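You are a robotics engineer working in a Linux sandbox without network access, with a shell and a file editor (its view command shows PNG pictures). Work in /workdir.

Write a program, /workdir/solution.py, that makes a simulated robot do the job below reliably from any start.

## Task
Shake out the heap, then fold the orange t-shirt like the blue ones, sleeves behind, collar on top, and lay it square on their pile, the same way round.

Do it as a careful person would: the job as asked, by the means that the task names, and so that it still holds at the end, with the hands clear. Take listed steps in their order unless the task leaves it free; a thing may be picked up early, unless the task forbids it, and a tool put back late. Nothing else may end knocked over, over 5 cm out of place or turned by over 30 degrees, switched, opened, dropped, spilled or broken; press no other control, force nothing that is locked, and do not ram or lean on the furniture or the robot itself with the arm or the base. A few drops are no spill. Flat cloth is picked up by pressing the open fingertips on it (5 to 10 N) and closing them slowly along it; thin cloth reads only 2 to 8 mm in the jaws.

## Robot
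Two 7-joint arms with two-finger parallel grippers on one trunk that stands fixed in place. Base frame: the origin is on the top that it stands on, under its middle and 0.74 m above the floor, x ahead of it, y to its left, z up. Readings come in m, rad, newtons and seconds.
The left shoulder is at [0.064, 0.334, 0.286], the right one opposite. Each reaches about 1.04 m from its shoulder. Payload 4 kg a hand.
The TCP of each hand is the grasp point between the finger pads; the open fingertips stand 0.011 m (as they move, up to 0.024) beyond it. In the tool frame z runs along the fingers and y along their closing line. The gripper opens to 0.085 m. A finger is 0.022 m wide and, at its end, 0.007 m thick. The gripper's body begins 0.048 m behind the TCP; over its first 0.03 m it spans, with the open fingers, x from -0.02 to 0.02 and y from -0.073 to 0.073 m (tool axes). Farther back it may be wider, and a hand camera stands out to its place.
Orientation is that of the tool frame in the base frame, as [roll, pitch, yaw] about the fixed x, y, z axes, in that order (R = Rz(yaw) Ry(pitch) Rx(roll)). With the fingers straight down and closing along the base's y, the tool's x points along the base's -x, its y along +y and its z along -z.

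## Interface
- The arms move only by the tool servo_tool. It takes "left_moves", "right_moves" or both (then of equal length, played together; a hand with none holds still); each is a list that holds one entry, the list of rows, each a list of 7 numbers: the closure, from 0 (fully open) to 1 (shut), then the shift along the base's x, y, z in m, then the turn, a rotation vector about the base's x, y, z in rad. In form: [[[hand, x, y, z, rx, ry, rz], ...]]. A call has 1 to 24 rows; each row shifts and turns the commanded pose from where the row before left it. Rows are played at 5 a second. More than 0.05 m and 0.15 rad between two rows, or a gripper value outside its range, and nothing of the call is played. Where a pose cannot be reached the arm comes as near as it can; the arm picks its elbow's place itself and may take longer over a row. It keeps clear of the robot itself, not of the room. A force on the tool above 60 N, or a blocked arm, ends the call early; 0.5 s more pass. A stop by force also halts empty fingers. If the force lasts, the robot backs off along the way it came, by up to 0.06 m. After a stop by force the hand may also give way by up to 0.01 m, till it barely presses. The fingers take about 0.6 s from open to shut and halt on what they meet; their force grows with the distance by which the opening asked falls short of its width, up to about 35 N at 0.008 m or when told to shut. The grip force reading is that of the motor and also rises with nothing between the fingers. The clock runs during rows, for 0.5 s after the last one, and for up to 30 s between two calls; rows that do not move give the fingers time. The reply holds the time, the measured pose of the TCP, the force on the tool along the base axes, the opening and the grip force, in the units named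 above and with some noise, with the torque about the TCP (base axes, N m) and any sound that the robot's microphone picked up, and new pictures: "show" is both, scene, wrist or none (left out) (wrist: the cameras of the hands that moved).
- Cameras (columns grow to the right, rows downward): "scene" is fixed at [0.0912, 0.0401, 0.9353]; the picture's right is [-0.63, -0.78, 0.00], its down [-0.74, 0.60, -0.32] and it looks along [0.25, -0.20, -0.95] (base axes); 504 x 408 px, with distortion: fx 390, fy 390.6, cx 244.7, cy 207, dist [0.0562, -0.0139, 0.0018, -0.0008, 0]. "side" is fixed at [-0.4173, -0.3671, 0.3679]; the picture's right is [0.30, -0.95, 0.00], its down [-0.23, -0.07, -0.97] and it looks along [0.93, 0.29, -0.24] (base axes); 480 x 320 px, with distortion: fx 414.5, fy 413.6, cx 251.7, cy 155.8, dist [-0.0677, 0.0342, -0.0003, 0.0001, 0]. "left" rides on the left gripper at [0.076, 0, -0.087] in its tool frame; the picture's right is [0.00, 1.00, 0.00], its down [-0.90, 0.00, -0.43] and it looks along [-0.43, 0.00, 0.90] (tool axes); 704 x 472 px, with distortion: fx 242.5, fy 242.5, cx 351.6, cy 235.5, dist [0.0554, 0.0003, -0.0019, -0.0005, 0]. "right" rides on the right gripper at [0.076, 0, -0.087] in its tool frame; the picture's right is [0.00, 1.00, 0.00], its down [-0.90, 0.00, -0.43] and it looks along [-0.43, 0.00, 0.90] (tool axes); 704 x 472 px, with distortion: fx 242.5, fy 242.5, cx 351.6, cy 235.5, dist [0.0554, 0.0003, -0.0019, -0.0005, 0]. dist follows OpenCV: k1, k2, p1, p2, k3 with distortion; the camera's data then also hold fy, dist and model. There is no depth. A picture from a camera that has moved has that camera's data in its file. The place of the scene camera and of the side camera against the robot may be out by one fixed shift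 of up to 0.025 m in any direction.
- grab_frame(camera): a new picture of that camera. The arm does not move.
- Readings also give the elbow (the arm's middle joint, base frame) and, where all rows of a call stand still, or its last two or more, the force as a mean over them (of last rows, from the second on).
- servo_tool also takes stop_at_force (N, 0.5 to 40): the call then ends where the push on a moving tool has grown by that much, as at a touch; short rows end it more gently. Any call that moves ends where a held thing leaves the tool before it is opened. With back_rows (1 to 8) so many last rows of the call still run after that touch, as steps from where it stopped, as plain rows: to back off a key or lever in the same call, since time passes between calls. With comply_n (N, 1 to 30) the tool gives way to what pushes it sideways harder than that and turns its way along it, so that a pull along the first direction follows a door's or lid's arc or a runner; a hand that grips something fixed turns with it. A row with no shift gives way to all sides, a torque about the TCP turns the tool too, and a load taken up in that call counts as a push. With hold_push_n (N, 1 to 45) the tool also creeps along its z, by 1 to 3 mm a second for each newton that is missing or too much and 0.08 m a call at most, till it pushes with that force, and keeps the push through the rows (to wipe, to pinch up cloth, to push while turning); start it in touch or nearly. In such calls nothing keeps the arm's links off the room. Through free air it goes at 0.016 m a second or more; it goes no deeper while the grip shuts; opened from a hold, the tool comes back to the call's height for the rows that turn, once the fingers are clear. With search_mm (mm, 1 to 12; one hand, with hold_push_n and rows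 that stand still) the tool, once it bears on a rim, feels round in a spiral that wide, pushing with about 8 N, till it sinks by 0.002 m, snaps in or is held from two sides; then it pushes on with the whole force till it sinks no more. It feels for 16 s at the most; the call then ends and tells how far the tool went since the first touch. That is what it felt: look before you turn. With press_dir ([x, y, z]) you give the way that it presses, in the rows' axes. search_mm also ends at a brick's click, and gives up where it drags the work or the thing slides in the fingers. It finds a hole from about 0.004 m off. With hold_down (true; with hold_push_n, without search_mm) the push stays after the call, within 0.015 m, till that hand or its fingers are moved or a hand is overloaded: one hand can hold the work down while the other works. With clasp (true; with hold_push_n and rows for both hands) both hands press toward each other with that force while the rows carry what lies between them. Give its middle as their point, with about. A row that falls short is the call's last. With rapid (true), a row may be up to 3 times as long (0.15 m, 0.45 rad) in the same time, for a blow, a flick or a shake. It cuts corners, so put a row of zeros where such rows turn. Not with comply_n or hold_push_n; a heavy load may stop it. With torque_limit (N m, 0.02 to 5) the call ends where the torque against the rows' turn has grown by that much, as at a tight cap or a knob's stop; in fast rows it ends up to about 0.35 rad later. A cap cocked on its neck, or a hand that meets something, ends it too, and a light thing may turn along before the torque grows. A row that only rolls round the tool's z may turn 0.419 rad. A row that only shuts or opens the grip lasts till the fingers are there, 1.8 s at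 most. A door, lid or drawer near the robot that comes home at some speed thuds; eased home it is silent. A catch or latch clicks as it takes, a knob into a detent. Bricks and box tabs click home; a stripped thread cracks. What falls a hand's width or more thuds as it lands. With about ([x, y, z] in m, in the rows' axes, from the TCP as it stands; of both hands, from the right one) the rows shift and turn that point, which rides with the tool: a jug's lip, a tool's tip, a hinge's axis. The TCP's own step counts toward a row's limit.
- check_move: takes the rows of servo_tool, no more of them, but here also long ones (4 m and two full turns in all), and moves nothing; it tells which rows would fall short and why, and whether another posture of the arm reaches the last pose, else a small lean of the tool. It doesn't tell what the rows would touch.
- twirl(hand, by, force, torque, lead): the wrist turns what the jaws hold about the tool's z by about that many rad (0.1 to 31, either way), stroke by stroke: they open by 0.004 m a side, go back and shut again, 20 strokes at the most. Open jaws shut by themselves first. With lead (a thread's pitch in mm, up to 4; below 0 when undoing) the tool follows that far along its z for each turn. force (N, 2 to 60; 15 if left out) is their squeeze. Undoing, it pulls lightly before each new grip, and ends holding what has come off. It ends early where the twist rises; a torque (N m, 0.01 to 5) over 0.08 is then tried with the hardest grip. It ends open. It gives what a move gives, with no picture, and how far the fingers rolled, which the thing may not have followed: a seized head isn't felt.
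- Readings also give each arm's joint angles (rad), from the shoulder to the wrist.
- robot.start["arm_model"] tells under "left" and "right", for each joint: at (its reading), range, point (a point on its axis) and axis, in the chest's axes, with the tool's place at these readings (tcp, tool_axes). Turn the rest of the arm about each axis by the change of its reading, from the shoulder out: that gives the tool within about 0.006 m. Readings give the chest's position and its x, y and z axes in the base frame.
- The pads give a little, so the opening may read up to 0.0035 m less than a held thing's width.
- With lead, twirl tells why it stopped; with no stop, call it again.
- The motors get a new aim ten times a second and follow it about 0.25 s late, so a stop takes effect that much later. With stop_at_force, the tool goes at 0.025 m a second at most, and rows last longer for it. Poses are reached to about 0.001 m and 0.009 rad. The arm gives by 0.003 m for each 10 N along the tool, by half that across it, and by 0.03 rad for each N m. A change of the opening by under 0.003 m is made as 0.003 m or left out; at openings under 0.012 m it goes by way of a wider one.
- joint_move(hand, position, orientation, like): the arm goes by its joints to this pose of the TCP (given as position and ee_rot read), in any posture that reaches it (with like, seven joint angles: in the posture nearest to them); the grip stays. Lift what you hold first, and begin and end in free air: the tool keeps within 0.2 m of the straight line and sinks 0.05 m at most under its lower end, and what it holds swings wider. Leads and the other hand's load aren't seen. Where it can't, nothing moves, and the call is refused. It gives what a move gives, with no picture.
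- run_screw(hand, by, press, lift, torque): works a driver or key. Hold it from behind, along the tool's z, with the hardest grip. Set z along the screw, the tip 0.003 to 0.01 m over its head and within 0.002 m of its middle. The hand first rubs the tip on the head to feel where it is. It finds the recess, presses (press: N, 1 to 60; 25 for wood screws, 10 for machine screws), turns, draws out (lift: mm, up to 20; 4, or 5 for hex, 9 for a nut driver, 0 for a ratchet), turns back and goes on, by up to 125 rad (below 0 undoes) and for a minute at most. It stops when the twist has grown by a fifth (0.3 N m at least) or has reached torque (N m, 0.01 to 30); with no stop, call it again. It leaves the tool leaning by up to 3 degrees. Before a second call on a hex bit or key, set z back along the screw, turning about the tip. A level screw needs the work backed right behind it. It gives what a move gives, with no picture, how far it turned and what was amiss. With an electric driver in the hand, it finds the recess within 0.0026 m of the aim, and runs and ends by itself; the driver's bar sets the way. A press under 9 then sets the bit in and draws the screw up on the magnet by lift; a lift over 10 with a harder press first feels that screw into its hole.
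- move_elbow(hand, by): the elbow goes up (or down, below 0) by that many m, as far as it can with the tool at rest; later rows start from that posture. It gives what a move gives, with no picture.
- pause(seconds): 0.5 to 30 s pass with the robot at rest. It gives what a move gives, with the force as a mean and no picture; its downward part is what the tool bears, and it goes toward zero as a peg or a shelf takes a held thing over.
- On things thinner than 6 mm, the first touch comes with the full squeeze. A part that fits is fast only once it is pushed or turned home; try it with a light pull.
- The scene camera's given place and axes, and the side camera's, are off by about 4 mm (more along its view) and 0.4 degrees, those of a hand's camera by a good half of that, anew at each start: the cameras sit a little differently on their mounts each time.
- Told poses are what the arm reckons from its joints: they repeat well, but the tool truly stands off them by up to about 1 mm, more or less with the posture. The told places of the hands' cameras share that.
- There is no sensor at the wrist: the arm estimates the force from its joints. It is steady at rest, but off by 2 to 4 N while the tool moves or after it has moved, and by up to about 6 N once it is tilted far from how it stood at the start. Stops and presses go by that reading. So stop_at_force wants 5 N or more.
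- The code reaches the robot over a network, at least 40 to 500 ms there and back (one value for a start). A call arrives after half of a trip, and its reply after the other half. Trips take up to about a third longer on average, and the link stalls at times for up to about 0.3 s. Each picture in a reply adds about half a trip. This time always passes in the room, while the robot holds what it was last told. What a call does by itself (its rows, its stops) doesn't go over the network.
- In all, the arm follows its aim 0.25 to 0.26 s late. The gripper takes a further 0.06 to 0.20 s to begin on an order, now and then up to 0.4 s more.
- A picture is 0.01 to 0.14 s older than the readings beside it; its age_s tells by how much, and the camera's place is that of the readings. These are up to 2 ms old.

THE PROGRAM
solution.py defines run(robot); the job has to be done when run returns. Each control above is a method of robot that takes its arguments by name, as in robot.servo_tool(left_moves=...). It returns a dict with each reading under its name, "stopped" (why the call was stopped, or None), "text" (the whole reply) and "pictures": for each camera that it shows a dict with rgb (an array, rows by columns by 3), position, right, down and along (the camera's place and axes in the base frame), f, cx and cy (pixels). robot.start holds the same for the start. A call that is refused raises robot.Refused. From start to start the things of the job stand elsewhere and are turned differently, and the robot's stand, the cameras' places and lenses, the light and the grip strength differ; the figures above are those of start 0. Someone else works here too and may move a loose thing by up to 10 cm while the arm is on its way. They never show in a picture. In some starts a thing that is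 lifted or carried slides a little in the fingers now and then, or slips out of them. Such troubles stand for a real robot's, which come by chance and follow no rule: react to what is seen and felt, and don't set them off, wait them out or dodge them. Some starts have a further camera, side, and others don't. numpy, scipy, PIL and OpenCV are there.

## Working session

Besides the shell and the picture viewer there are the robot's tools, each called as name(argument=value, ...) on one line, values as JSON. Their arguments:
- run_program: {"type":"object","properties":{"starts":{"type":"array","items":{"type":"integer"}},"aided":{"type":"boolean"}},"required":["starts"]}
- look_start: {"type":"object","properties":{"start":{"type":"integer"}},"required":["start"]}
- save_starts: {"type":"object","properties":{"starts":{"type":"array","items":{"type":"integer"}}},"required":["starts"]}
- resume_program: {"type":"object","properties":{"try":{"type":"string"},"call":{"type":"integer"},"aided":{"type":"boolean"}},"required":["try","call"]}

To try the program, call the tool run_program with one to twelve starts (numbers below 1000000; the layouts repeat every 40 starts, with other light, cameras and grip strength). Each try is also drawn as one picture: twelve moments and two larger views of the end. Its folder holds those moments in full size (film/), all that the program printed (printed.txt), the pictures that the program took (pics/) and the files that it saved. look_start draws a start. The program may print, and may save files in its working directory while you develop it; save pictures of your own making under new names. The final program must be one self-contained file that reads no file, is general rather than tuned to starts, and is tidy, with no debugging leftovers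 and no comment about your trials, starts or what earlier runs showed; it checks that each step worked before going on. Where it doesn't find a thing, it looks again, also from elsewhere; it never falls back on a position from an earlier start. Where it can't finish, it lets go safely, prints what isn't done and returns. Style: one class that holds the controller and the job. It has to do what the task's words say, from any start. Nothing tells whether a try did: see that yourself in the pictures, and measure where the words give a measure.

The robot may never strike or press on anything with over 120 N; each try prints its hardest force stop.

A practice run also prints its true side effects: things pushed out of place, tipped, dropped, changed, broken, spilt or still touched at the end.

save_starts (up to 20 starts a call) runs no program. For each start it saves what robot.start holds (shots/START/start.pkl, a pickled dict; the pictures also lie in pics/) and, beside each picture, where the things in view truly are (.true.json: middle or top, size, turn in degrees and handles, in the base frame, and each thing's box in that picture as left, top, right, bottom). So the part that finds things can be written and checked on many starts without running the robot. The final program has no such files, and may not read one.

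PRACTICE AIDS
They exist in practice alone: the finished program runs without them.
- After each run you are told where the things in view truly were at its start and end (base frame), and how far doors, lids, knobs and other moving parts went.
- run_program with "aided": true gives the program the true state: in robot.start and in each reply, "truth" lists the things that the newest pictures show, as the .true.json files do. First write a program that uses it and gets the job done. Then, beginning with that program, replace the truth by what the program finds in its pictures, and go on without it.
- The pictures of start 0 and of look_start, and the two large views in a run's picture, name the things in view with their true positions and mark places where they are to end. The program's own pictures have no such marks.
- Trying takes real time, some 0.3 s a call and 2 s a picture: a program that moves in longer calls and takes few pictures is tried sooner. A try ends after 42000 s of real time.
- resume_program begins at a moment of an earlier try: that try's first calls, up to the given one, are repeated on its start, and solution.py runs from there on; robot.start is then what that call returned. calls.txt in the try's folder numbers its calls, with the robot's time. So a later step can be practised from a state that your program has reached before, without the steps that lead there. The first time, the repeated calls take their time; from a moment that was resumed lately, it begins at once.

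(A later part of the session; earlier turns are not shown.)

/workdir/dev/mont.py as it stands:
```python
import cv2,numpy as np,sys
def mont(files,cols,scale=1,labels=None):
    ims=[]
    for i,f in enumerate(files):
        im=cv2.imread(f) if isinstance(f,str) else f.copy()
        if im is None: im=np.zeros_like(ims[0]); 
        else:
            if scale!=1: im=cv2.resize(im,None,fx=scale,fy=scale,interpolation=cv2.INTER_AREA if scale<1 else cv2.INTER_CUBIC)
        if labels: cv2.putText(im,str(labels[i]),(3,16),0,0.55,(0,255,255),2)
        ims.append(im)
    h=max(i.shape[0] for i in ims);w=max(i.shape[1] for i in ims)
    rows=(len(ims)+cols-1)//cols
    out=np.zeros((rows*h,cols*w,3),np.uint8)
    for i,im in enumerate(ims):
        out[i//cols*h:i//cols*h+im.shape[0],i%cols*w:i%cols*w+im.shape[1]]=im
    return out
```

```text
[12.8 / 391s] up l [0.2608, -0.0009, 0.6203] F[1.0, 0.4, -0.7] w0.0044 r [0.4201, -0.45, 0.3505] F[1.9, 2.6, -1.5] w0.0853
   truth {'centre': [0.256, 0.01, 0.387], 'corners': [[0.195, 0.06, 0.224], [0.231, -0.093, 0.266], [0.347, -0.025, 0.35], [0.245, 0.095, 0.187]], 'top_z': 0.64, 'own_corners': [[0.313, -0.001, 0.34], [0.215, -0.036, 0.182], [0.269, 0.078, 0.18], [0.266, -0.01, 0.591]], 'lies_open': 0.12, 'neck': [0.317, -0.016, 0.395]}
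t: 12.8
left_position: [0.2608, -0.0009, 0.6203]
left_ee_rot: [-3.14, 1.191, 2.103]
left_force: [1.0, 0.4, -0.7]
left_moment: [0.05, 0.03, -0.07]
left_grip_width: 0.0044
left_finger_force: 39.9
left_joint angles: [1.351, -0.52, 0.122, 1.817, 0.344, 0.677, 2.85]
left_elbow: [0.0201, 0.534, 0.651]
right_position: [0.4201, -0.45, 0.3505]
right_ee_rot: [-3.141, 0.002, 3.14]
right_force: [1.9, 2.6, -1.5]
right_moment: [-0.35, 0.3, -0.05]
right_grip_width: 0.0853
right_finger_force: 0.1
right_joint angles: [0.695, 0.367, 1.447, 1.571, -0.365, 1.525, -2.382]
right_elbow: [0.187, -0.238, 0.676]
left joints allow a turn about the tool's z of: [0.873, -6.283]
chest position: [-0.0, 0.0001, 0.2859]
chest axes: [[1.0, 0.0, 0.0], [0.0, 1.0, 0.0], [0.0, 0.0, 1.0]]

start 13: the program ran to its end; ended at 12 s after 11 calls; force stops 0; side effects: child tee is still touched; picture: runs/004_start13/film.png
truly, at the start (base frame, m): orange t-shirt middle [0.248, -0.122, 0.027], its own corners (two of the hem, then the upper outer ends) [[0.244, -0.132, 0.001], [0.288, -0.093, 0.001], [0.319, -0.067, 0.002], [0.179, -0.182, 0.001]], the middle of its top edge [0.355, -0.111, 0.003], 24% lying open
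truly, at the end (base frame, m): orange t-shirt middle [0.265, -0.003, 0.409], its own corners (two of the hem, then the upper outer ends) [[0.255, -0.052, 0.194], [0.291, -0.001, 0.224], [0.324, -0.009, 0.441], [0.323, -0.07, 0.356]], the middle of its top edge [0.273, -0.011, 0.597], 11% lying open
, 0.001], [0.319, -0.067, 0.002], [0.179, -0.182, 0.001]], 'lies_open': 0.24, 'neck': [0.355, -0.111, 0.003]}
[2.1 / 6s] above l [0.3498, -0.0732, 0.1199] F[0.5, 0.2, 0.5] w0.0853 r [0.4197, -0.4495, 0.3504] F[-1.1, 1.3, -0.1] w0.0853
   truth {'centre': [0.248, -0.122, 0.027], 'corners': [[0.164, -0.073, 0.044], [0.165, -0.231, 0.003], [0.363, -0.146, 0.008], [0.273, -0.003, 0.007]], 'top_z': 0.077, 'own_corners': [[0.244, -0.132, 0.001], [0.288, -0.093, 0.001], [0.319, -0.067, 0.002], [0.179, -0.182, 0.001]], 'lies_open': 0.24, 'neck': [0.355, -0.111, 0.003]}
[3.2 / 21s] low l [0.3494, -0.0732, 0.0301] F[-0.5, -1.7, 0.8] w0.0853 r [0.4197, -0.4501, 0.3501] F[-1.1, 1.3, 0.0] w0.0853
[6.9 / 191s] shut l [0.3493, -0.0728, 0.0264] F[0.3, -1.3, 3.7] w0.0047 r [0.4197, -0.4501, 0.3501] F[-1.3, 1.4, 0.0] w0.0853
   truth {'centre': [0.249, -0.119, 0.025], 'corners': [[0.16, -0.214, 0.011], [0.169, -0.234, 0.003], [0.366, -0.066, 0.001], [0.271, 0.0, 0.009]], 'top_z': 0.077, 'own_corners': [[0.244, -0.132, 0.001], [0.286, -0.09, 0.001], [0.317, -0.063, 0.002], [0.178, -0.182, 0.001]], 'lies_open': 0.23, 'neck': [0.332, -0.087, 0.001]}
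[8.5 / 279s] lift l [0.3496, -0.0724, 0.1998] F[-0.9, -2.5, 0.6] w0.0047 r [0.4197, -0.4501, 0.3501] F[-1.1, 1.3, -0.1] w0.0853
[11.9 / 424s] up l [0.2597, 0.0002, 0.6195] F[0.0, 0.3, -1.9] w0.0043 r [0.4196, -0.4501, 0.3502] F[-1.4, 1.4, -0.1] w0.0853
   truth {'centre': [0.266, -0.002, 0.409], 'corners': [[0.206, 0.079, 0.255], [0.266, -0.085, 0.348], [0.325, -0.062, 0.373], [0.298, 0.071, 0.43]], 'top_z': 0.628, 'own_corners': [[0.256, -0.047, 0.193], [0.294, 0.003, 0.224], [0.325, -0.011, 0.441], [0.317, -0.072, 0.355]], 'lies_open': 0.11, 'neck': [0.273, -0.011, 0.597]}
t: 11.9
left_position: [0.2597, 0.0002, 0.6195]
left_ee_rot: [3.133, 1.192, 2.098]
left_force: [0.0, 0.3, -1.9]
left_moment: [-0.11, 0.03, 0.03]
left_grip_width: 0.0043
left_finger_force: 42.9
left_joint angles: [1.415, -0.529, 0.134, 1.826, 0.431, 0.691, 2.77]
left_elbow: [0.033, 0.5401, 0.6499]
right_position: [0.4196, -0.4501, 0.3502]
right_ee_rot: [3.142, 0.002, -3.142]
right_force: [-1.4, 1.4, -0.1]
right_moment: [-0.27, -0.19, 0.02]
right_grip_width: 0.0853
right_finger_force: 0.1
right_joint angles: [0.155, 0.168, 0.585, 1.559, -0.093, 1.443, -2.707]
right_elbow: [0.1342, -0.3251, 0.7]
left joints allow a turn about the tool's z of: [0.873, -6.283]
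chest position: [-0.0001, -0.0001, 0.2857]
chest axes: [[1.0, 0.0, 0.0], [0.0, 1.0, 0.0], [0.0, 0.0, 1.0]]

start 17: the program ran to its end; ended at 12 s after 11 calls; force stops 0; side effects: none; picture: runs/004_start17/film.png
truly, at the start (base frame, m): orange t-shirt middle [0.369, 0.035, 0.028], its own corners (two of the hem, then the upper outer ends) [[0.429, 0.008, 0.002], [0.413, 0.098, 0.002], [0.387, 0.129, 0.001], [0.401, -0.053, 0.001]], the middle of its top edge [0.274, 0.07, 0.002], 20% lying open; folded blue t-shirt middle [0.435, 0.353, 0.031], turned 92.0 degrees; folded blue t-shirt middle [0.435, 0.36, 0.01], turned 90.0 degrees
truly, at the end (base frame, m): orange t-shirt middle [0.369, 0.035, 0.028], its own corners (two of the hem, then the upper outer ends) [[0.429, 0.008, 0.002], [0.413, 0.098, 0.002], [0.387, 0.129, 0.001], [0.401, -0.053, 0.001]], the middle of its top edge [0.274, 0.07, 0.002], 20% lying open; folded blue t-shirt middle [0.435, 0.353, 0.031], turned 92.0 degrees; folded blue t-shirt middle [0.435, 0.36, 0.01], turned 90.0 degrees
 'own_corners': [[0.429, 0.008, 0.002], [0.413, 0.098, 0.002], [0.387, 0.129, 0.001], [0.401, -0.053, 0.001]], 'lies_open': 0.2, 'neck': [0.274, 0.07, 0.002]}
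[3.9 / 11s] above l [0.4204, 0.4496, 0.3498] F[-0.7, -1.5, 1.7] w0.0852 r [0.4042, -0.0711, 0.1324] F[-0.6, -0.3, 0.1] w0.0852
   truth {'centre': [0.369, 0.035, 0.028], 'corners': [[0.261, 0.099, 0.007], [0.35, -0.063, 0.038], [0.448, -0.056, 0.012], [0.401, 0.142, 0.011]], 'top_z': 0.073, 'own_corners': [[0.429, 0.008, 0.002], [0.413, 0.098, 0.002], [0.387, 0.129, 0.001], [0.401, -0.053, 0.001]], 'lies_open': 0.2, 'neck': [0.274, 0.07, 0.002]}
[5.0 / 15s] low l [0.4204, 0.4492, 0.35] F[-0.7, -1.8, 1.8] w0.0852 r [0.4028, -0.0701, 0.0714] F[1.8, -0.4, 0.2] w0.0852
[7.2 / 46s] shut l [0.4204, 0.4492, 0.35] F[-0.9, -1.8, 1.7] w0.0852 r [0.4011, -0.0689, 0.0514] F[0.5, 2.4, -0.6] w0.0
   truth {'centre': [0.369, 0.035, 0.028], 'corners': [[0.261, 0.099, 0.007], [0.35, -0.063, 0.038], [0.448, -0.056, 0.012], [0.401, 0.142, 0.011]], 'top_z': 0.073, 'own_corners': [[0.429, 0.008, 0.002], [0.413, 0.098, 0.002], [0.387, 0.129, 0.001], [0.401, -0.053, 0.001]], 'lies_open': 0.2, 'neck': [0.274, 0.07, 0.002]}
[8.9 / 63s] lift l [0.4204, 0.4492, 0.35] F[-1.1, -1.6, 1.9] w0.0852 r [0.4008, -0.0656, 0.2005] F[1.4, 1.4, 0.1] w0.0
[11.7 / 72s] up l [0.4204, 0.4492, 0.35] F[-1.4, -1.8, 1.9] w0.0852 r [0.261, 0.0001, 0.621] F[3.0, 0.6, -1.4] w0.0
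   truth {'centre': [0.369, 0.035, 0.028], 'corners': [[0.261, 0.099, 0.007], [0.35, -0.063, 0.038], [0.448, -0.056, 0.012], [0.401, 0.142, 0.011]], 'top_z': 0.073, 'own_corners': [[0.429, 0.008, 0.002], [0.413, 0.098, 0.002], [0.387, 0.129, 0.001], [0.401, -0.053, 0.001]], 'lies_open': 0.2, 'neck': [0.274, 0.07, 0.002]}
t: 11.7
left_position: [0.4204, 0.4492, 0.35]
left_ee_rot: [-3.141, 0.0, -3.14]
left_force: [-1.4, -1.8, 1.9]
left_moment: [0.26, -0.14, -0.15]
left_grip_width: 0.0852
left_finger_force: 0.0
left_joint angles: [1.887, -0.803, 1.246, 1.567, 0.777, 1.805, 2.597]
left_elbow: [0.162, 0.6111, 0.5821]
right_position: [0.261, 0.0001, 0.621]
right_ee_rot: [-3.138, 1.189, -2.091]
right_force: [3.0, 0.6, -1.4]
right_moment: [-0.13, 0.09, 0.09]
right_grip_width: 0.0
right_finger_force: 31.6
right_joint angles: [-0.463, 0.719, -2.731, 1.801, 1.354, 1.414, 2.115]
right_elbow: [0.2981, -0.4681, 0.6041]
right joints allow a turn about the tool's z of: [6.283, -0.873]
chest position: [-0.0001, -0.0001, 0.2859]
chest axes: [[1.0, 0.0, 0.0], [0.0, 1.0, 0.0], [0.0, 0.0, 1.0]]

start 24: the program ran to its end; ended at 16 s after 11 calls; force stops 0; side effects: child tee is still touched; picture: runs/004_start24/film.png
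truly, at the start (base frame, m): orange t-shirt middle [0.349, -0.047, 0.027], its own corners (two of the hem, then the upper outer ends) [[0.339, -0.043, 0.001], [0.375, -0.089, 0.001], [0.399, -0.122, 0.002], [0.295, 0.027, 0.001]], the middle of its top edge [0.352, -0.154, 0.003], 24% lying open; folded blue t-shirt middle [0.436, 0.283, 0.031], turned 103.0 degrees; folded blue t-shirt middle [0.434, 0.285, 0.01], turned 100.0 degrees
truly, at the end (base frame, m): orange t-shirt middle [0.272, 0.035, 0.479], its own corners (two of the hem, then the upper outer ends) [[0.241, 0.061, 0.273], [0.262, 0.014, 0.304], [0.295, -0.025, 0.495], [0.243, 0.008, 0.403]], the middle of its top edge [0.281, 0.026, 0.608], 11% lying open; folded blue t-shirt middle [0.436, 0.283, 0.031], turned 103.0 degrees; folded blue t-shirt middle [0.434, 0.285, 0.01], turned 100.0 degrees
0.001], [0.375, -0.089, 0.001], [0.399, -0.122, 0.002], [0.295, 0.027, 0.001]], 'lies_open': 0.24, 'neck': [0.352, -0.154, 0.003]}
[4.6 / 12s] above l [0.4194, 0.4502, 0.3504] F[1.3, 0.4, -0.2] w0.0851 r [0.3852, -0.1507, 0.1199] F[-1.9, 0.8, 1.8] w0.0851
   truth {'centre': [0.349, -0.047, 0.027], 'corners': [[0.247, 0.044, 0.003], [0.316, -0.159, 0.008], [0.466, -0.081, 0.007], [0.412, 0.028, 0.037]], 'top_z': 0.077, 'own_corners': [[0.339, -0.043, 0.001], [0.375, -0.089, 0.001], [0.399, -0.122, 0.002], [0.295, 0.027, 0.001]], 'lies_open': 0.24, 'neck': [0.352, -0.154, 0.003]}
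[6.2 / 31s] low l [0.4192, 0.4492, 0.3504] F[1.1, 0.8, -0.5] w0.0851 r [0.3853, -0.1513, 0.0298] F[-2.0, 2.5, 1.6] w0.0851
[9.6 / 166s] shut l [0.4193, 0.4493, 0.3504] F[1.3, 0.8, -0.6] w0.0851 r [0.3863, -0.1499, 0.026] F[-2.4, 2.2, 4.2] w0.0043
   truth {'centre': [0.352, -0.048, 0.025], 'corners': [[0.244, 0.042, 0.003], [0.394, -0.173, 0.001], [0.469, -0.08, 0.008], [0.265, 0.049, 0.01]], 'top_z': 0.077, 'own_corners': [[0.339, -0.042, 0.001], [0.378, -0.088, 0.001], [0.402, -0.121, 0.002], [0.294, 0.028, 0.001]], 'lies_open': 0.23, 'neck': [0.382, -0.132, 0.001]}
[11.5 / 280s] lift l [0.4194, 0.4493, 0.3503] F[1.4, 0.7, -0.6] w0.0851 r [0.385, -0.1509, 0.2002] F[-2.2, 1.8, 1.2] w0.0043
[14.6 / 425s] up l [0.4193, 0.4493, 0.3504] F[1.4, 0.8, -0.6] w0.0851 r [0.2592, 0.0002, 0.6202] F[-3.6, 1.2, 1.2] w0.0043
   truth {'centre': [0.274, 0.033, 0.479], 'corners': [[0.215, 0.091, 0.374], [0.215, -0.02, 0.397], [0.336, 0.005, 0.511], [0.366, 0.073, 0.322]], 'top_z': 0.65, 'own_corners': [[0.247, 0.055, 0.273], [0.266, 0.01, 0.305], [0.296, -0.026, 0.496], [0.245, 0.005, 0.403]], 'lies_open': 0.11, 'neck': [0.281, 0.026, 0.608]}
t: 14.6
left_position: [0.4193, 0.4493, 0.3504]
left_ee_rot: [3.142, 0.0, -3.14]
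left_force: [1.4, 0.8, -0.6]
left_moment: [-0.04, 0.32, 0.1]
left_grip_width: 0.0851
left_finger_force: 0.0
left_joint angles: [-1.208, 0.403, -1.293, 1.517, 0.386, 1.515, 3.056]
left_elbow: [0.107, 0.4819, 0.675]
right_position: [0.2592, 0.0002, 0.6202]
right_ee_rot: [-3.138, 1.188, -2.1]
right_force: [-3.6, 1.2, 1.2]
right_moment: [-0.25, -0.01, -0.27]
right_grip_width: 0.0043
right_finger_force: 34.7
right_joint angles: [0.726, -0.511, -0.082, 1.812, -0.379, 0.688, -2.789]
right_elbow: [-0.0909, -0.471, 0.6522]
right joints allow a turn about the tool's z of: [0.873, -6.283]
chest position: [-0.0, 0.0001, 0.2857]
chest axes: [[1.0, 0.0, 0.0], [0.0, 1.0, 0.0], [0.0, 0.0, 1.0]]

start 31: the program ran to its end; ended at 15 s after 11 calls; force stops 0; side effects: child tee is still touched; picture: runs/004_start31/film.png
truly, at the start (base frame, m): orange t-shirt middle [0.222, -0.151, 0.028], its own corners (two of the hem, then the upper outer ends) [[0.277, -0.116, 0.002], [0.193, -0.079, 0.002], [0.153, -0.084, 0.001], [0.312, -0.173, 0.001]], the middle of its top edge [0.139, -0.211, 0.002], 20% lying open; folded blue t-shirt middle [0.545, 0.073, 0.031], turned 30.0 degrees; folded blue t-shirt middle [0.554, 0.077, 0.01], turned 28.0 degrees
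truly, at the end (base frame, m): orange t-shirt middle [0.269, -0.006, 0.375], its own corners (two of the hem, then the upper outer ends) [[0.229, -0.073, 0.342], [0.31, 0.036, 0.172], [0.306, 0.004, 0.163], [0.29, -0.05, 0.534]], the middle of its top edge [0.196, -0.032, 0.361], 12% lying open
0.002], [0.193, -0.079, 0.002], [0.153, -0.084, 0.001], [0.312, -0.173, 0.001]], 'lies_open': 0.2, 'neck': [0.139, -0.211, 0.002]}
[1.9 / 5s] above l [0.3248, -0.1275, 0.1196] F[0.1, 0.8, 0.7] w0.085 r [0.4204, -0.4501, 0.35] F[-0.2, -0.4, -0.3] w0.085
   truth {'centre': [0.222, -0.151, 0.028], 'corners': [[0.15, -0.065, 0.011], [0.108, -0.206, 0.007], [0.293, -0.221, 0.038], [0.341, -0.135, 0.012]], 'top_z': 0.073, 'own_corners': [[0.277, -0.116, 0.002], [0.193, -0.079, 0.002], [0.153, -0.084, 0.001], [0.312, -0.173, 0.001]], 'lies_open': 0.2, 'neck': [0.139, -0.211, 0.002]}
[3.8 / 15s] low l [0.3259, -0.1282, 0.0308] F[-0.1, 0.0, -0.1] w0.085 r [0.4203, -0.4502, 0.35] F[-0.3, -0.5, -0.3] w0.085
[6.8 / 107s] shut l [0.3263, -0.1273, 0.0266] F[0.3, -1.1, 4.3] w0.0023 r [0.4203, -0.4502, 0.35] F[-0.4, -0.5, -0.3] w0.085
   truth {'centre': [0.222, -0.149, 0.028], 'corners': [[0.149, -0.066, 0.011], [0.109, -0.206, 0.008], [0.296, -0.216, 0.037], [0.331, -0.126, 0.005]], 'top_z': 0.073, 'own_corners': [[0.277, -0.115, 0.002], [0.193, -0.079, 0.002], [0.153, -0.084, 0.001], [0.314, -0.162, 0.001]], 'lies_open': 0.2, 'neck': [0.14, -0.211, 0.002]}
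[9.2 / 228s] lift l [0.325, -0.1269, 0.1986] F[-0.9, -0.7, -0.1] w0.0023 r [0.4204, -0.4501, 0.3499] F[-0.4, -0.5, -0.3] w0.085
[12.5 / 368s] up l [0.2611, 0.0003, 0.6195] F[0.6, -1.7, 2.2] w0.0023 r [0.4203, -0.4501, 0.35] F[-0.4, -0.5, -0.6] w0.085
   truth {'centre': [0.266, -0.01, 0.375], 'corners': [[0.188, 0.03, 0.245], [0.195, -0.06, 0.317], [0.339, -0.069, 0.305], [0.322, 0.033, 0.194]], 'top_z': 0.616, 'own_corners': [[0.226, -0.075, 0.344], [0.305, 0.026, 0.171], [0.3, -0.005, 0.162], [0.289, -0.05, 0.535]], 'lies_open': 0.11, 'neck': [0.194, -0.035, 0.362]}
t: 12.5
left_position: [0.2611, 0.0003, 0.6195]
left_ee_rot: [-3.138, 1.183, 2.103]
left_force: [0.6, -1.7, 2.2]
left_moment: [0.53, 0.26, 0.11]
left_grip_width: 0.0023
left_finger_force: 38.5
left_joint angles: [1.326, -0.518, 0.119, 1.813, 0.304, 0.679, 2.887]
left_elbow: [0.0151, 0.533, 0.6518]
right_position: [0.4203, -0.4501, 0.35]
right_ee_rot: [3.142, 0.0, 3.14]
right_force: [-0.4, -0.5, -0.6]
right_moment: [0.08, -0.06, 0.03]
right_grip_width: 0.085
right_finger_force: 0.1
right_joint angles: [0.014, 0.162, 0.408, 1.552, -0.065, 1.44, -2.744]
right_elbow: [0.1301, -0.335, 0.7012]
left joints allow a turn about the tool's z of: [0.873, -6.283]
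chest position: [-0.0001, 0.0, 0.2859]
chest axes: [[1.0, 0.0, 0.0], [0.0, 1.0, 0.0], [0.0, 0.0, 1.0]]

start 39: the program ran to its end; ended at 26 s after 11 calls; force stops 0; side effects: child tee is still touched; picture: runs/004_start39/film.png
truly, at the start (base frame, m): orange t-shirt middle [0.173, -0.066, 0.027], its own corners (two of the hem, then the upper outer ends) [[0.176, -0.077, 0.001], [0.19, -0.02, 0.001], [0.201, 0.019, 0.002], [0.149, -0.155, 0.001]], the middle of its top edge [0.256, 0.002, 0.003], 24% lying open; folded blue t-shirt middle [0.476, 0.147, 0.031], turned 53.0 degrees; folded blue t-shirt middle [0.477, 0.151, 0.01], turned 51.0 degrees
truly, at the end (base frame, m): orange t-shirt middle [0.262, 0.002, 0.405], its own corners (two of the hem, then the upper outer ends) [[0.297, 0.003, 0.186], [0.245, 0.022, 0.221], [0.228, 0.057, 0.439], [0.324, 0.073, 0.351]], the middle of its top edge [0.268, 0.031, 0.603], 11% lying open; folded blue t-shirt middle [0.476, 0.147, 0.031], turned 53.0 degrees
'corners': [[0.128, 0.047, 0.007], [0.075, -0.063, 0.037], [0.165, -0.203, 0.003], [0.282, -0.023, 0.008]], 'top_z': 0.077, 'own_corners': [[0.176, -0.077, 0.001], [0.19, -0.02, 0.001], [0.201, 0.019, 0.002], [0.149, -0.155, 0.001]], 'lies_open': 0.24, 'neck': [0.256, 0.002, 0.003]}
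[7.4 / 56s] low l [0.42, 0.4502, 0.3507] F[-0.7, -1.8, -1.2] w0.0851 r [0.2272, 0.0349, 0.0302] F[-0.4, 0.3, -0.6] w0.0851
  stopped: stopped in row 2 (right hand): the force on the tool changed by as much as was asked; the commanded pose now lies on the row's line, as far along as the tool got
[9.4 / 122s] touch l [0.4199, 0.4502, 0.3507] F[-0.7, -1.8, -1.2] w0.0851 r [0.2271, 0.035, 0.0126] F[-0.8, -1.0, 2.8] w0.0851
[17.4 / 518s] shut l [0.4199, 0.4502, 0.3507] F[-0.7, -1.8, -1.1] w0.0851 r [0.2284, 0.0358, 0.0259] F[0.4, -2.4, 5.6] w0.0065
   truth {'centre': [0.172, -0.063, 0.025], 'corners': [[0.089, 0.011, 0.012], [0.152, -0.192, 0.011], [0.17, -0.203, 0.003], [0.239, 0.055, 0.002]], 'top_z': 0.077, 'own_corners': [[0.176, -0.077, 0.001], [0.188, -0.018, 0.001], [0.198, 0.022, 0.002], [0.149, -0.156, 0.001]], 'lies_open': 0.23, 'neck': [0.221, 0.017, 0.001]}
[19.7 / 624s] lift l [0.42, 0.4502, 0.3506] F[-0.7, -1.8, -1.2] w0.0851 r [0.2264, 0.033, 0.1972] F[-0.6, 1.3, 0.3] w0.0049
[23.9 / 719s] up l [0.42, 0.4502, 0.3507] F[-0.8, -1.8, -1.1] w0.0851 r [0.2608, 0.0004, 0.6196] F[0.0, -1.5, -1.0] w0.0049
   truth {'centre': [0.264, 0.002, 0.405], 'corners': [[0.307, 0.08, 0.366], [0.181, -0.046, 0.232], [0.253, -0.075, 0.222], [0.339, 0.033, 0.341]], 'top_z': 0.631, 'own_corners': [[0.302, 0.003, 0.186], [0.25, 0.021, 0.221], [0.229, 0.057, 0.439], [0.324, 0.074, 0.351]], 'lies_open': 0.11, 'neck': [0.268, 0.031, 0.603]}
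t: 23.9
left_position: [0.42, 0.4502, 0.3507]
left_ee_rot: [3.141, 0.0, 3.141]
left_force: [-0.8, -1.8, -1.1]
left_moment: [0.24, -0.2, 0.04]
left_grip_width: 0.0851
left_finger_force: 0.0
left_joint angles: [-1.203, 0.4, -1.281, 1.513, 0.382, 1.513, 3.063]
left_elbow: [0.108, 0.4809, 0.676]
right_position: [0.2608, 0.0004, 0.6196]
right_ee_rot: [3.135, 1.19, -2.112]
right_force: [0.0, -1.5, -1.0]
right_moment: [0.29, 0.07, 0.21]
right_grip_width: 0.0049
right_finger_force: 23.5
right_joint angles: [2.639, 0.689, 2.894, 1.827, -1.276, 1.475, -2.065]
right_elbow: [-0.1673, -0.1851, 0.6101]
right joints allow a turn about the tool's z of: [1.047, -5.236]
chest position: [0.0001, -0.0001, 0.2857]
chest axes: [[1.0, 0.0, 0.0], [0.0, 1.0, 0.0], [0.0, 0.0, 1.0]]
```

```bash
sed -n '1~6p' /tmp/load.txt
```

```text
0.04 0.03 0.00 1/127 1451
0.01 0.02 0.00 1/127 1463
0.18 0.07 0.01 1/187 1585
0.06 0.05 0.01 1/187 1597
0.02 0.04 0.00 1/184 1620
0.01 0.03 0.00 2/184 1632
0.00 0.02 0.00 2/180 1644
0.00 0.02 0.00 2/177 1665
0.00 0.01 0.00 2/177 1677
0.00 0.00 0.00 2/172 1690
```

```bash
cd /workdir/dev; ls ../runs/004_start9/pics | grep png | tr '\n' ' '; python3 -c "
from mont import *
import glob
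f=[];l=[]
for s in [0,5,9,13,24,31]:
    d=sorted(glob.glob(f'../runs/004_start{s}/pics/*.png'))[4:]
    for k in (0,1,2):
        im=cv2.imread(d[k]); 
        if k<2: im=im[60:400,120:590]
        f.append(im); l.append(f'{s}')
cv2.imwrite('../v/a.png',mont(f,6,0.68,l))
"
```

```text
000_left.png 000_right.png 000_scene.png 000_side.png 002_left.png 007_left.png 011_side.png 012_scene.png 013_left.png 
```

View /workdir/v/a.png

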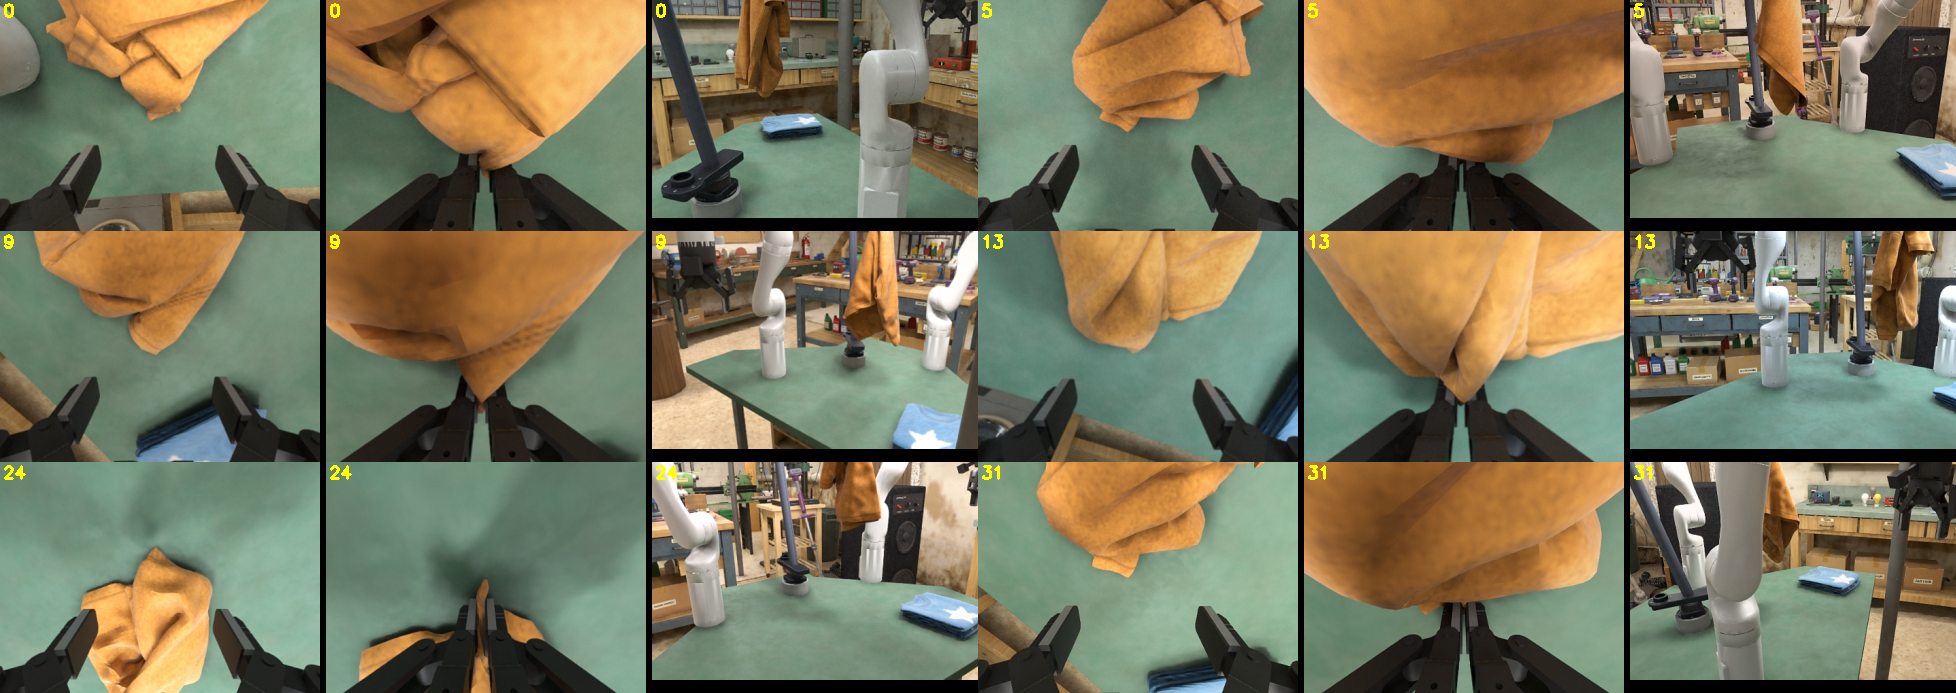

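```bash
cd /workdir
cat > dev/base.py <<'E'
import time, json, pickle
import cv2
import numpy as np
from scipy.spatial.transform import Rotation as Rot

HANDS = ("left", "right")
OTHER = {"left": "right", "right": "left"}
SH = {"left": np.array([0.06, 0.33]), "right": np.array([0.06, -0.33])}
L1, L2, L3, SHZ = 0.4208, 0.3143, 0.3095, 0.2857
def wrap(a): return (a + np.pi) % (2 * np.pi) - np.pi
def unit(v): v = np.asarray(v, float); return v / max(np.linalg.norm(v), 1e-9)
def ang(v): return float(np.arctan2(v[1], v[0]))
def vec(a): return np.array([np.cos(a), np.sin(a)])
def perp(v): return np.array([-v[1], v[0]])
def planar(r, z, tilt):
    a, b = r - L3 * np.sin(tilt), z + L3 * np.cos(tilt) - SHZ
    c = (a * a + b * b - L1 * L1 - L2 * L2) / (2 * L1 * L2)
    q4 = np.arccos(np.clip(c, -1, 1))
    q2 = np.arctan2(a, b) - np.arctan2(L2 * np.sin(q4), L1 + L2 * np.cos(q4))
    return q2, q4, np.pi - q2 - q4 - tilt
TILTS = np.array(sorted(np.arange(-0.8, 1.3, 0.01), key=abs))
def lean(h, p):
    q2, q4, q6 = planar(np.linalg.norm(p[:2] - SH[h]), p[2], TILTS)
    ok = (q4 < 2.47) & (q4 > 0.45) & (q6 < 1.93)
    return TILTS[np.argmax(ok)]
def tool(h, p, yaw):
    """yaw: direction of the tool's x (camera side)"""
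    p = np.asarray(p, float)
    R = Rot.from_euler("z", yaw) * Rot.from_euler("x", np.pi)
    return Rot.from_rotvec(np.r_[-perp(unit(p[:2] - SH[h])), 0] * lean(h, p)) * R
def reachout(w): return 0.024 - (0.0567 - np.sqrt(0.057 ** 2 - (w / 2 - 0.006) ** 2))
def closure(w): return float(np.clip(1 - w / 0.085, 0, 1))

class Base:
    def __init__(self, robot):
        self.robot = robot
        self.last = robot.start
        self.grip = {h: (0.0 if robot.start[h + "_grip_width"] > 0.015 else 1.0) for h in HANDS}
        self.t0 = time.time()
        self.f = open("log.txt", "w"); self.hist = []; self.n = 0
        self.truth = None
    def log(self, *a): print(*a, file=self.f, flush=True)
    def pos(self, h): return np.array(self.last[h + "_position"], float)
    def rot(self, h): return Rot.from_euler("xyz", self.last[h + "_ee_rot"])
    def yaw(self, h):
        x = self.rot(h).as_matrix()
        z = x[:, 2]; ax = np.cross(z, [0, 0, -1]); s = np.linalg.norm(ax)
        x = Rot.from_rotvec(ax / max(s, 1e-9) * np.arctan2(s, -z[2])).apply(x[:, 0])
        hd = ang(self.pos(h)[:2] - SH[h])
        return hd + wrap(ang(x) - hd)
    def rows(self, rows, **kw):
        before = self.last
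        self.last = self.robot.servo_tool(**{h + "_moves": [[list(map(float, r)) for r in v]] for h, v in rows.items()}, **kw)
        self.hist.append((rows, kw, {k: v for k, v in self.last.items() if k != "pictures"}))
        pickle.dump(self.hist, open("hist.pkl", "wb"))
        for h, v in rows.items(): self.grip[h] = v[-1][0]
        if self.last["stopped"]: self.log("  stopped:", self.last["stopped"])
        extra = [l for l in self.last["text"].split("\n") if not l.startswith(("left", "right", "chest", "t:", "stopped"))]
        if extra: self.log("  text:", extra)
        return self.last
    def path(self, ways, step=0.047, turn=0.14, **kw):
        """ways: hand -> list of (xyz, yaw, grip[, min rows]); None keeps the value"""
        cur = {h: (self.pos(h), self.yaw(h), self.grip[h]) for h in ways}
        poses = {h: [(self.pos(h), self.rot(h), self.grip[h])] for h in ways}
        for i in range(len(next(iter(ways.values())))):
            goal = {h: (cur[h][0] if w[i][0] is None else np.array(w[i][0], float), cur[h][1] if w[i][1] is None else w[i][1], cur[h][2] if w[i][2] is None else w[i][2]) for h, w in ways.items()}
            n = max(w[i][3] if len(w[i]) > 3 else 1 for w in ways.values())
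            while True:
                seg = {}; ok = True
                for h in ways:
                    a, b = cur[h], goal[h]
                    off = (poses[h][-1][1] * tool(h, a[0], a[1]).inv()).as_rotvec()
                    seg[h] = [poses[h][-1]]
                    for k in range(1, n + 1):
                        s = k / n; p = a[0] + (b[0] - a[0]) * s
                        R = Rot.from_rotvec(off * (1 - s)) * tool(h, p, a[1] + (b[1] - a[1]) * s)
                        ok &= np.linalg.norm(p - seg[h][-1][0]) <= step and (R * seg[h][-1][1].inv()).magnitude() <= turn
                        seg[h].append((p, R, a[2] + (b[2] - a[2]) * s))
                if ok or n > 90: break
                n += 1
            for h in ways: poses[h] += seg[h][1:]
            cur = goal
        rows = {h: [np.r_[b[2], b[0] - a[0], (b[1] * a[1].inv()).as_rotvec()] for a, b in zip(v, v[1:])] for h, v in poses.items()}
        n = len(next(iter(rows.values())))
        for i in range(0, n, 24):
            self.rows({h: v[i:i + 24] for h, v in rows.items()}, **kw)
            if self.last["stopped"]: break
        for h in ways:
            e = np.linalg.norm(self.pos(h) - cur[h][0])
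            if e > 0.006: self.log("  SHORT", h, np.round(cur[h][0], 3), self.pos(h), self.last[h + "_joint angles"])
        return self.last
    def fast(self, ways): return self.path(ways, step=0.1, turn=0.3, rapid=True)
    def posture(self, h, p, yaw):
        hd = ang(np.array(p[:2]) - SH[h])
        q2, q4, q6 = planar(np.linalg.norm(np.array(p[:2]) - SH[h]), p[2], lean(h, np.array(p)))
        like = [-hd, q2, 0, q4, 0, q6, wrap(hd - yaw)]
        self.last = self.robot.joint_move(hand=h, position=[float(v) for v in p], orientation=[float(v) for v in tool(h, p, yaw).as_euler("xyz")], like=[float(v) for v in like])
        self.log("posture", h, np.round(like, 2), self.last[h + "_joint angles"], self.last["t"])
    def snap(self, *cams):
        out = []
        for c in cams:
            r = self.robot.grab_frame(camera=c)
            out.append(r["pictures"][c])
            for t in r.get("truth", []):
                if "orange" in t["name"]: self.truth = t
        if self.truth: self.log("   truth", {k: self.truth[k] for k in ("own_corners", "neck", "lies_open", "top_z") if k in self.truth})
        return out
    def say(self, tag):
        L = self.last
        self.log(f"[{L['t']:.1f} / {time.time()-self.t0:.0f}s] {tag}", *[f"{h[0]} {L[h+'_position']} F{L[h+'_force']} w{L[h+'_grip_width']}" for h in HANDS])
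    def save(self, rgb, tag):
        self.n += 1
        cv2.imwrite(f"m{self.n:02d}_{tag}.png", rgb[..., ::-1])
E
cat > dev/vis.py <<'E'
def project(p, P):
    d = np.asarray(P, float) - np.asarray(p["position"])
    z = d @ np.asarray(p["along"]); zz = np.maximum(z, 1e-6)
    x = d @ np.asarray(p["right"]) / zz; y = d @ np.asarray(p["down"]) / zz
    k1, k2, p1, p2, k3 = p.get("dist", [0] * 5)
    r2 = x * x + y * y
    ok = (z > 0.01) & (r2 < 4); r2 = np.minimum(r2, 4)
    s = 1 + k1 * r2 + k2 * r2 * r2 + k3 * r2 ** 3
    u = (x * s + 2 * p1 * x * y + p2 * (r2 + 2 * x * x)) * p["f"] + p["cx"]
    v = (y * s + p1 * (r2 + 2 * y * y) + 2 * p2 * x * y) * p.get("fy", p["f"]) + p["cy"]
    return np.where(ok, u, -1e3), np.where(ok, v, -1e3)
RES = 0.002
GX, GY = np.meshgrid(np.arange(0.8, -0.2, -RES), np.arange(0.7, -0.7, -RES), indexing="ij")
def top(p, z=0.0):
    u, v = project(p, np.stack([GX, GY, np.full_like(GX, z)], -1))
    return cv2.remap(p["rgb"], u.astype("f4"), v.astype("f4"), cv2.INTER_LINEAR)
def orange(rgb):
    hsv = cv2.cvtColor(cv2.GaussianBlur(rgb, (3, 3), 0), cv2.COLOR_RGB2HSV)
    return (hsv[..., 0] > 5) & (hsv[..., 0] < 24) & (hsv[..., 1] > 115) & (hsv[..., 2] > 50)
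def blob(mask, near):
    n, lab, st, cen = cv2.connectedComponentsWithStats(cv2.morphologyEx(mask.astype("u1"), cv2.MORPH_OPEN, np.ones((3, 3))))
    best = min((i for i in range(1, n) if st[i, 4] > 500), key=lambda i: np.hypot(GX[lab == i] - near[0], GY[lab == i] - near[1]).min())
    return np.c_[GX[lab == best], GY[lab == best]]
E
cat > dev/e3.py <<'E'
class Exp(Base):
    def park(self, h): return np.array([0.33, 0.42 if h == "left" else -0.45, 0.35])
    def near_yaw(self, h, p, a):
        hd = ang(p[:2] - SH[h]); return hd + wrap(2 * (a - hd)) / 2
    def look(self, c, tag):
        p = np.array([min(c[0] + 0.06, 0.45), c[1], 0.42])
        self.fast({"right": [(np.r_[self.pos("right")[:2], max(0.2, self.pos("right")[2])], None, 0), (p, 0.0, 0)], "left": [(np.r_[self.pos("left")[:2], max(0.2, self.pos("left")[2])], None, 0), (self.park("left"), 0.0, 0)]})
        self.rows({"right": [[0] * 7]})
        pic = self.snap("right")[0]
        im = top(pic, 0.005); self.save(im, tag); self.say("looked " + tag)
        return blob(orange(im) & (GX < self.edge), c)
    def pinch(self, at, w=0.06):
        """at: hand -> (xy, direction of the tool's x)"""
        at = {h: (g, self.near_yaw(h, g, a)) for h, (g, a) in at.items()}
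        self.fast({h: [(np.r_[g, 0.12], a, closure(w))] for h, (g, a) in at.items()})
        z0, z1 = reachout(w) + 0.002, 0.0255
        self.path({h: [(np.r_[g, 0.04], a, None), (np.r_[g, z0], a, None, 2), (np.r_[g, z1], a, 1, 5), (np.r_[g, z1 + 0.0002], a, 1, 1)] for h, (g, a) in at.items()})
        if self.last["stopped"]: self.path({h: [(np.r_[g, z1], a, 1, 4)] for h, (g, a) in at.items()})
        self.say("pinched")
        self.snap(*at)
    def lay2(self, span, drop, end, d, tag):
        n = np.array([0.0, 1.0]); side = {"left": 1, "right": -1}
        def P(h, back, z): return np.r_[end - d * back + side[h] * n * span / 2, z]
        a, b = self.pos("left"), self.pos("right")
        turn = wrap(np.pi / 2 - ang(a - b))
        ways = {h: [(np.r_[self.pos(h)[:2], 0.12], None, 1), (P(h, drop + 0.02, drop + 0.08), self.yaw(h) + turn, 1)] for h in HANDS}
        self.path(ways); self.say("hang")
        self.path({h: [(P(h, drop + 0.02, drop + 0.15), None, 1), (P(h, drop + 0.02, drop + 0.05), None, 1), (P(h, drop + 0.02, drop + 0.15), None, 1), (P(h, drop + 0.02, drop + 0.05), None, 1)] for h in HANDS}, step=0.12, turn=0.4, rapid=True)
        self.say("shaken"); self.snap("side")
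        self.path({h: [(P(h, drop - 0.08, drop - 0.03), None, 1), (P(h, 0.04, 0.06), None, 1), (P(h, 0, 0.034), None, 1), (P(h, 0, 0.032), None, closure(0.04), 3), (P(h, -0.005, 0.1), None, None)] for h in HANDS})
        self.say("laid")
        return self.look(end - d * drop / 2, tag)
    def corner(self, pts, k, inset=0.022):
        near = pts[np.linalg.norm(pts - k, axis=1) < 0.06]
        out = unit(k - near.mean(0))
        return k - inset * out, ang(out)
    def go(self):
        tr = [t for t in self.robot.start["truth"] if "orange" in t["name"]][0]
        c = np.array(tr["centre"][:2])
        self.edge = {0.248: 0.52, 0.269: 0.51, 0.299: 0.55}.get(tr["centre"][0], 0.61)
        for h in HANDS: self.posture(h, self.park(h), 0.0)
        pts = self.look(c, "heap")
        tip = pts[np.argmax(np.linalg.norm(pts - c, axis=1))]
        h = min(HANDS, key=lambda k: abs(np.linalg.norm(tip - SH[k]) - 0.42)); o = OTHER[h]
        s = 1 if h == "left" else -1
        mid = np.array([0.36, c[1] - 0.05 if c[1] > -0.06 else c[1]])
        if h == "left": self.fast({"right": [(self.park("right"), 0.0, 0)]})
        self.pinch({h: self.corner(pts, tip, 0.025)})
        def P(y, z): return np.r_[mid + [0, s * y], z]
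        yaw = self.yaw(h)
        self.path({h: [(np.r_[self.pos(h)[:2], 0.15], None, 1), (P(-0.1, 0.52), None, 1)]})
        self.path({h: [(P(-0.1, 0.42), None, 1), (P(-0.1, 0.54), None, 1), (P(-0.1, 0.42), None, 1), (P(-0.1, 0.54), None, 1)]}, step=0.13, turn=0.4, rapid=True)
        self.say("hung"); self.snap("side")
        self.path({h: [(P(-0.22, 0.5), None, 1), (P(-0.1, 0.38), None, 1), (P(0.17, 0.08), None, 1), (P(0.21, 0.05), None, 1)],
                   o: [(None, None, 0), (None, None, 0), (np.r_[0.42, mid[1] - s * 0.25, 0.3], 0.0, 0), (None, None, 0)]})
        self.say("rope")
        im = top(self.snap(o)[0], 0.005); self.save(im, "rope")
        pts = blob(orange(im) & (GX < self.edge), mid)
        tip = pts[np.argmax(np.linalg.norm(pts - self.pos(h)[:2], axis=1))]
        g = self.corner(pts, tip)
        span = np.linalg.norm(g[0] - self.pos(h)[:2]); self.log("span", span)
        self.pinch({o: g})
        pts = self.lay2(span + 0.015, 0.27, np.array([self.edge - 0.1, mid[1]]), np.array([1.0, 0]), "diam")
        for it in range(2):
            K = np.array(self.truth["own_corners"])[:, :2]
            cont = cv2.convexHull(pts.astype("f4"))
            depth = [cv2.pointPolygonTest(cont, tuple(map(float, k)), True) for k in K]
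            self.log("depth", np.round(depth, 3))
            if max(depth[:2]) < 0.025 or it == 1: pair, span, drop = (0, 1), 0.245, 0.37
            else: pair, span, drop = (2, 3), 0.40, 0.3
            ks = sorted([K[i] for i in pair], key=lambda k: -k[1])
            g = [self.corner(pts, k) for k in ks]
            d = np.linalg.norm(g[0][0] - g[1][0]); self.log("pair", pair, d)
            self.pinch({"left": g[0], "right": g[1]})
            pts = self.lay2(max(span, d) , drop, np.array([self.edge - 0.07, mid[1]]), np.array([1.0, 0]), "flat")
            if pair == (0, 1): break
def run(robot):
    e = Exp(robot)
    try: e.go()
    except Exception:
        import traceback; e.log(traceback.format_exc()); print("error")
E
cat dev/base.py dev/vis.py dev/e3.py > solution.py
cat > dev/mock0.py <<'E'
# kinematic-only smoke test
import sys,pickle,json,numpy as np,os
from scipy.spatial.transform import Rotation as Rot
class R:
    class Refused(Exception): pass
    def __init__(s,i):
        s.start=pickle.load(open(f'/workdir/shots/{i}/start.pkl','rb')); s.start['truth']=json.load(open(f'/workdir/shots/{i}/pics/000_scene.true.json'))['things']; s.s=dict(s.start)
    def servo_tool(s,left_moves=None,right_moves=None,rapid=False,**k):
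        s.s=dict(s.s)
        for h,m in (('left',left_moves),('right',right_moves)):
            if m is None: continue
            assert len(m[0])<=24
            for r in m[0]:
                f=3 if rapid else 1
                assert np.linalg.norm(r[1:4])<=.05*f and np.linalg.norm(r[4:])<=.15*f and 0<=r[0]<=1,r
                s.s[h+'_position']=np.round(np.array(s.s[h+'_position'])+r[1:4],4).tolist()
                s.s[h+'_ee_rot']=(Rot.from_rotvec(r[4:])*Rot.from_euler('xyz',s.s[h+'_ee_rot'])).as_euler('xyz').tolist()
            n=len(m[0])
        s.s['t']+=n*.2+.7
        return s.s
    def joint_move(s,hand,position,orientation,like):
        s.s=dict(s.s); s.s[hand+'_position']=position; s.s[hand+'_ee_rot']=orientation; return s.s
    def grab_frame(s,camera):
        return {'pictures':{camera:s.start['pictures']['scene']},'truth':s.start['truth']}
sys.path.insert(0,'/workdir'); os.makedirs('/tmp/m',exist_ok=True); os.chdir('/tmp/m')
import solution; solution.run(R(int(sys.argv[1])))
E
python3 dev/mock0.py 10; grep -v truth /tmp/m/log.txt | cut -c1-150
```

```text
posture left [-0.32 -0.06  0.    1.78  0.    1.42  0.32] [0.173, 0.408, -0.543, 1.429, 0.211, 1.36, 2.419] 0.0
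posture right [ 0.42 -0.04  0.    1.76  0.    1.42 -0.42] [-0.576, 0.599, -1.323, 1.45, 0.578, 1.531, 2.419] 0.0
[2.8 / 0s] looked heap l [0.33, 0.42, 0.35] F[0.0, 0.0, 0.0] w0.0851 r [0.427, -0.068, 0.42] F[0.0, 0.0, 0.0] w0.0851
[7.0 / 0s] pinched l [0.33, 0.42, 0.35] F[0.0, 0.0, 0.0] w0.0851 r [0.4006, -0.1742, 0.0257] F[0.0, 0.0, 0.0] w0.0851
[11.8 / 0s] hung l [0.33, 0.42, 0.35] F[0.0, 0.0, 0.0] w0.0851 r [0.36, 0.032, 0.54] F[0.0, 0.0, 0.0] w0.0851
[16.1 / 0s] rope l [0.42, 0.1824, 0.2996] F[0.0, 0.0, 0.0] w0.0851 r [0.36, -0.278, 0.0504] F[0.0, 0.0, 0.0] w0.0851
span 0.2851947247054843
[20.7 / 0s] pinched l [0.3998, 0.0044, 0.0257] F[0.0, 0.0, 0.0] w0.0851 r [0.36, -0.278, 0.0504] F[0.0, 0.0, 0.0] w0.0851
[23.4 / 0s] hang l [0.2199, 0.0821, 0.3502] F[0.0, 0.0, 0.0] w0.0851 r [0.22, -0.2178, 0.3503] F[0.0, 0.0, 0.0] w0.0851
[24.9 / 0s] shaken l [0.22, 0.0821, 0.32] F[0.0, 0.0, 0.0] w0.0851 r [0.22, -0.2181, 0.32] F[0.0, 0.0, 0.0] w0.0851
[28.6 / 0s] laid l [0.5149, 0.0821, 0.0998] F[0.0, 0.0, 0.0] w0.0851 r [0.5149, -0.2181, 0.0998] F[0.0, 0.0, 0.0] w0.0851
[31.8 / 0s] looked diam l [0.3301, 0.4199, 0.35] F[0.0, 0.0, 0.0] w0.0851 r [0.4351, -0.0681, 0.4202] F[0.0, 0.0, 0.0] w0.0851
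depth [0.047 0.021 0.004 0.034]
pair (2, 3) 0.13846997308379852
[36.6 / 0s] pinched l [0.4048, -0.0045, 0.0257] F[0.0, 0.0, 0.0] w0.0851 r [0.3731, -0.1393, 0.0257] F[0.0, 0.0, 0.0] w0.0851
[39.5 / 0s] hang l [0.22, 0.1323, 0.3799] F[0.0, 0.0, 0.0] w0.0851 r [0.2203, -0.2681, 0.3799] F[0.0, 0.0, 0.0] w0.0851
[41.0 / 0s] shaken l [0.22, 0.132, 0.35] F[0.0, 0.0, 0.0] w0.0851 r [0.22, -0.268, 0.35] F[0.0, 0.0, 0.0] w0.0851
[44.9 / 0s] laid l [0.5449, 0.132, 0.0998] F[0.0, 0.0, 0.0] w0.0851 r [0.5449, -0.268, 0.0998] F[0.0, 0.0, 0.0] w0.0851
[48.1 / 1s] looked flat l [0.3301, 0.42, 0.35] F[0.0, 0.0, 0.0] w0.0851 r [0.4501, -0.0682, 0.4202] F[0.0, 0.0, 0.0] w0.0851
depth [0.047 0.021 0.004 0.034]
pair (0, 1) 0.07033180179562479
[52.7 / 1s] pinched l [0.4103, -0.034, 0.0257] F[0.0, 0.0, 0.0] w0.0851 r [0.3961, -0.1028, 0.0257] F[0.0, 0.0, 0.0] w0.0851
[56.0 / 1s] hang l [0.1503, 0.0542, 0.4499] F[0.0, 0.0, 0.0] w0.0851 r [0.1501, -0.1908, 0.4499] F[0.0, 0.0, 0.0] w0.0851
[57.5 / 1s] shaken l [0.15, 0.0545, 0.42] F[0.0, 0.0, 0.0] w0.0851 r [0.15, -0.1905, 0.42] F[0.0, 0.0, 0.0] w0.0851
[61.8 / 1s] laid l [0.5446, 0.0545, 0.0998] F[0.0, 0.0, 0.0] w0.0851 r [0.5446, -0.1905, 0.0998] F[0.0, 0.0, 0.0] w0.0851
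[64.8 / 1s] looked flat l [0.3301, 0.42, 0.35] F[0.0, 0.0, 0.0] w0.0851 r [0.4151, -0.068, 0.42] F[0.0, 0.0, 0.0] w0.0851
```

```bash
cd /workdir; python3 - <<'E'
s=open('dev/base.py').read()
s=s.replace("like = [-hd, q2, 0, q4, 0, q6, wrap(hd - yaw)]","s = 1 if h == 'left' else -1\n        like = [-s * hd, q2, 0, q4, 0, q6, s * wrap(hd - yaw)]")
open('dev/base.py','w').write(s)
E
cat dev/base.py dev/vis.py dev/e3.py > solution.py; python3 dev/mock0.py 10; head -2 /tmp/m/log.txt
```

```text
posture left [-0.32 -0.06  0.    1.78  0.    1.42  0.32] [0.173, 0.408, -0.543, 1.429, 0.211, 1.36, 2.419] 0.0
posture right [-0.42 -0.04  0.    1.76  0.    1.42  0.42] [-0.576, 0.599, -1.323, 1.45, 0.578, 1.531, 2.419] 0.0
```

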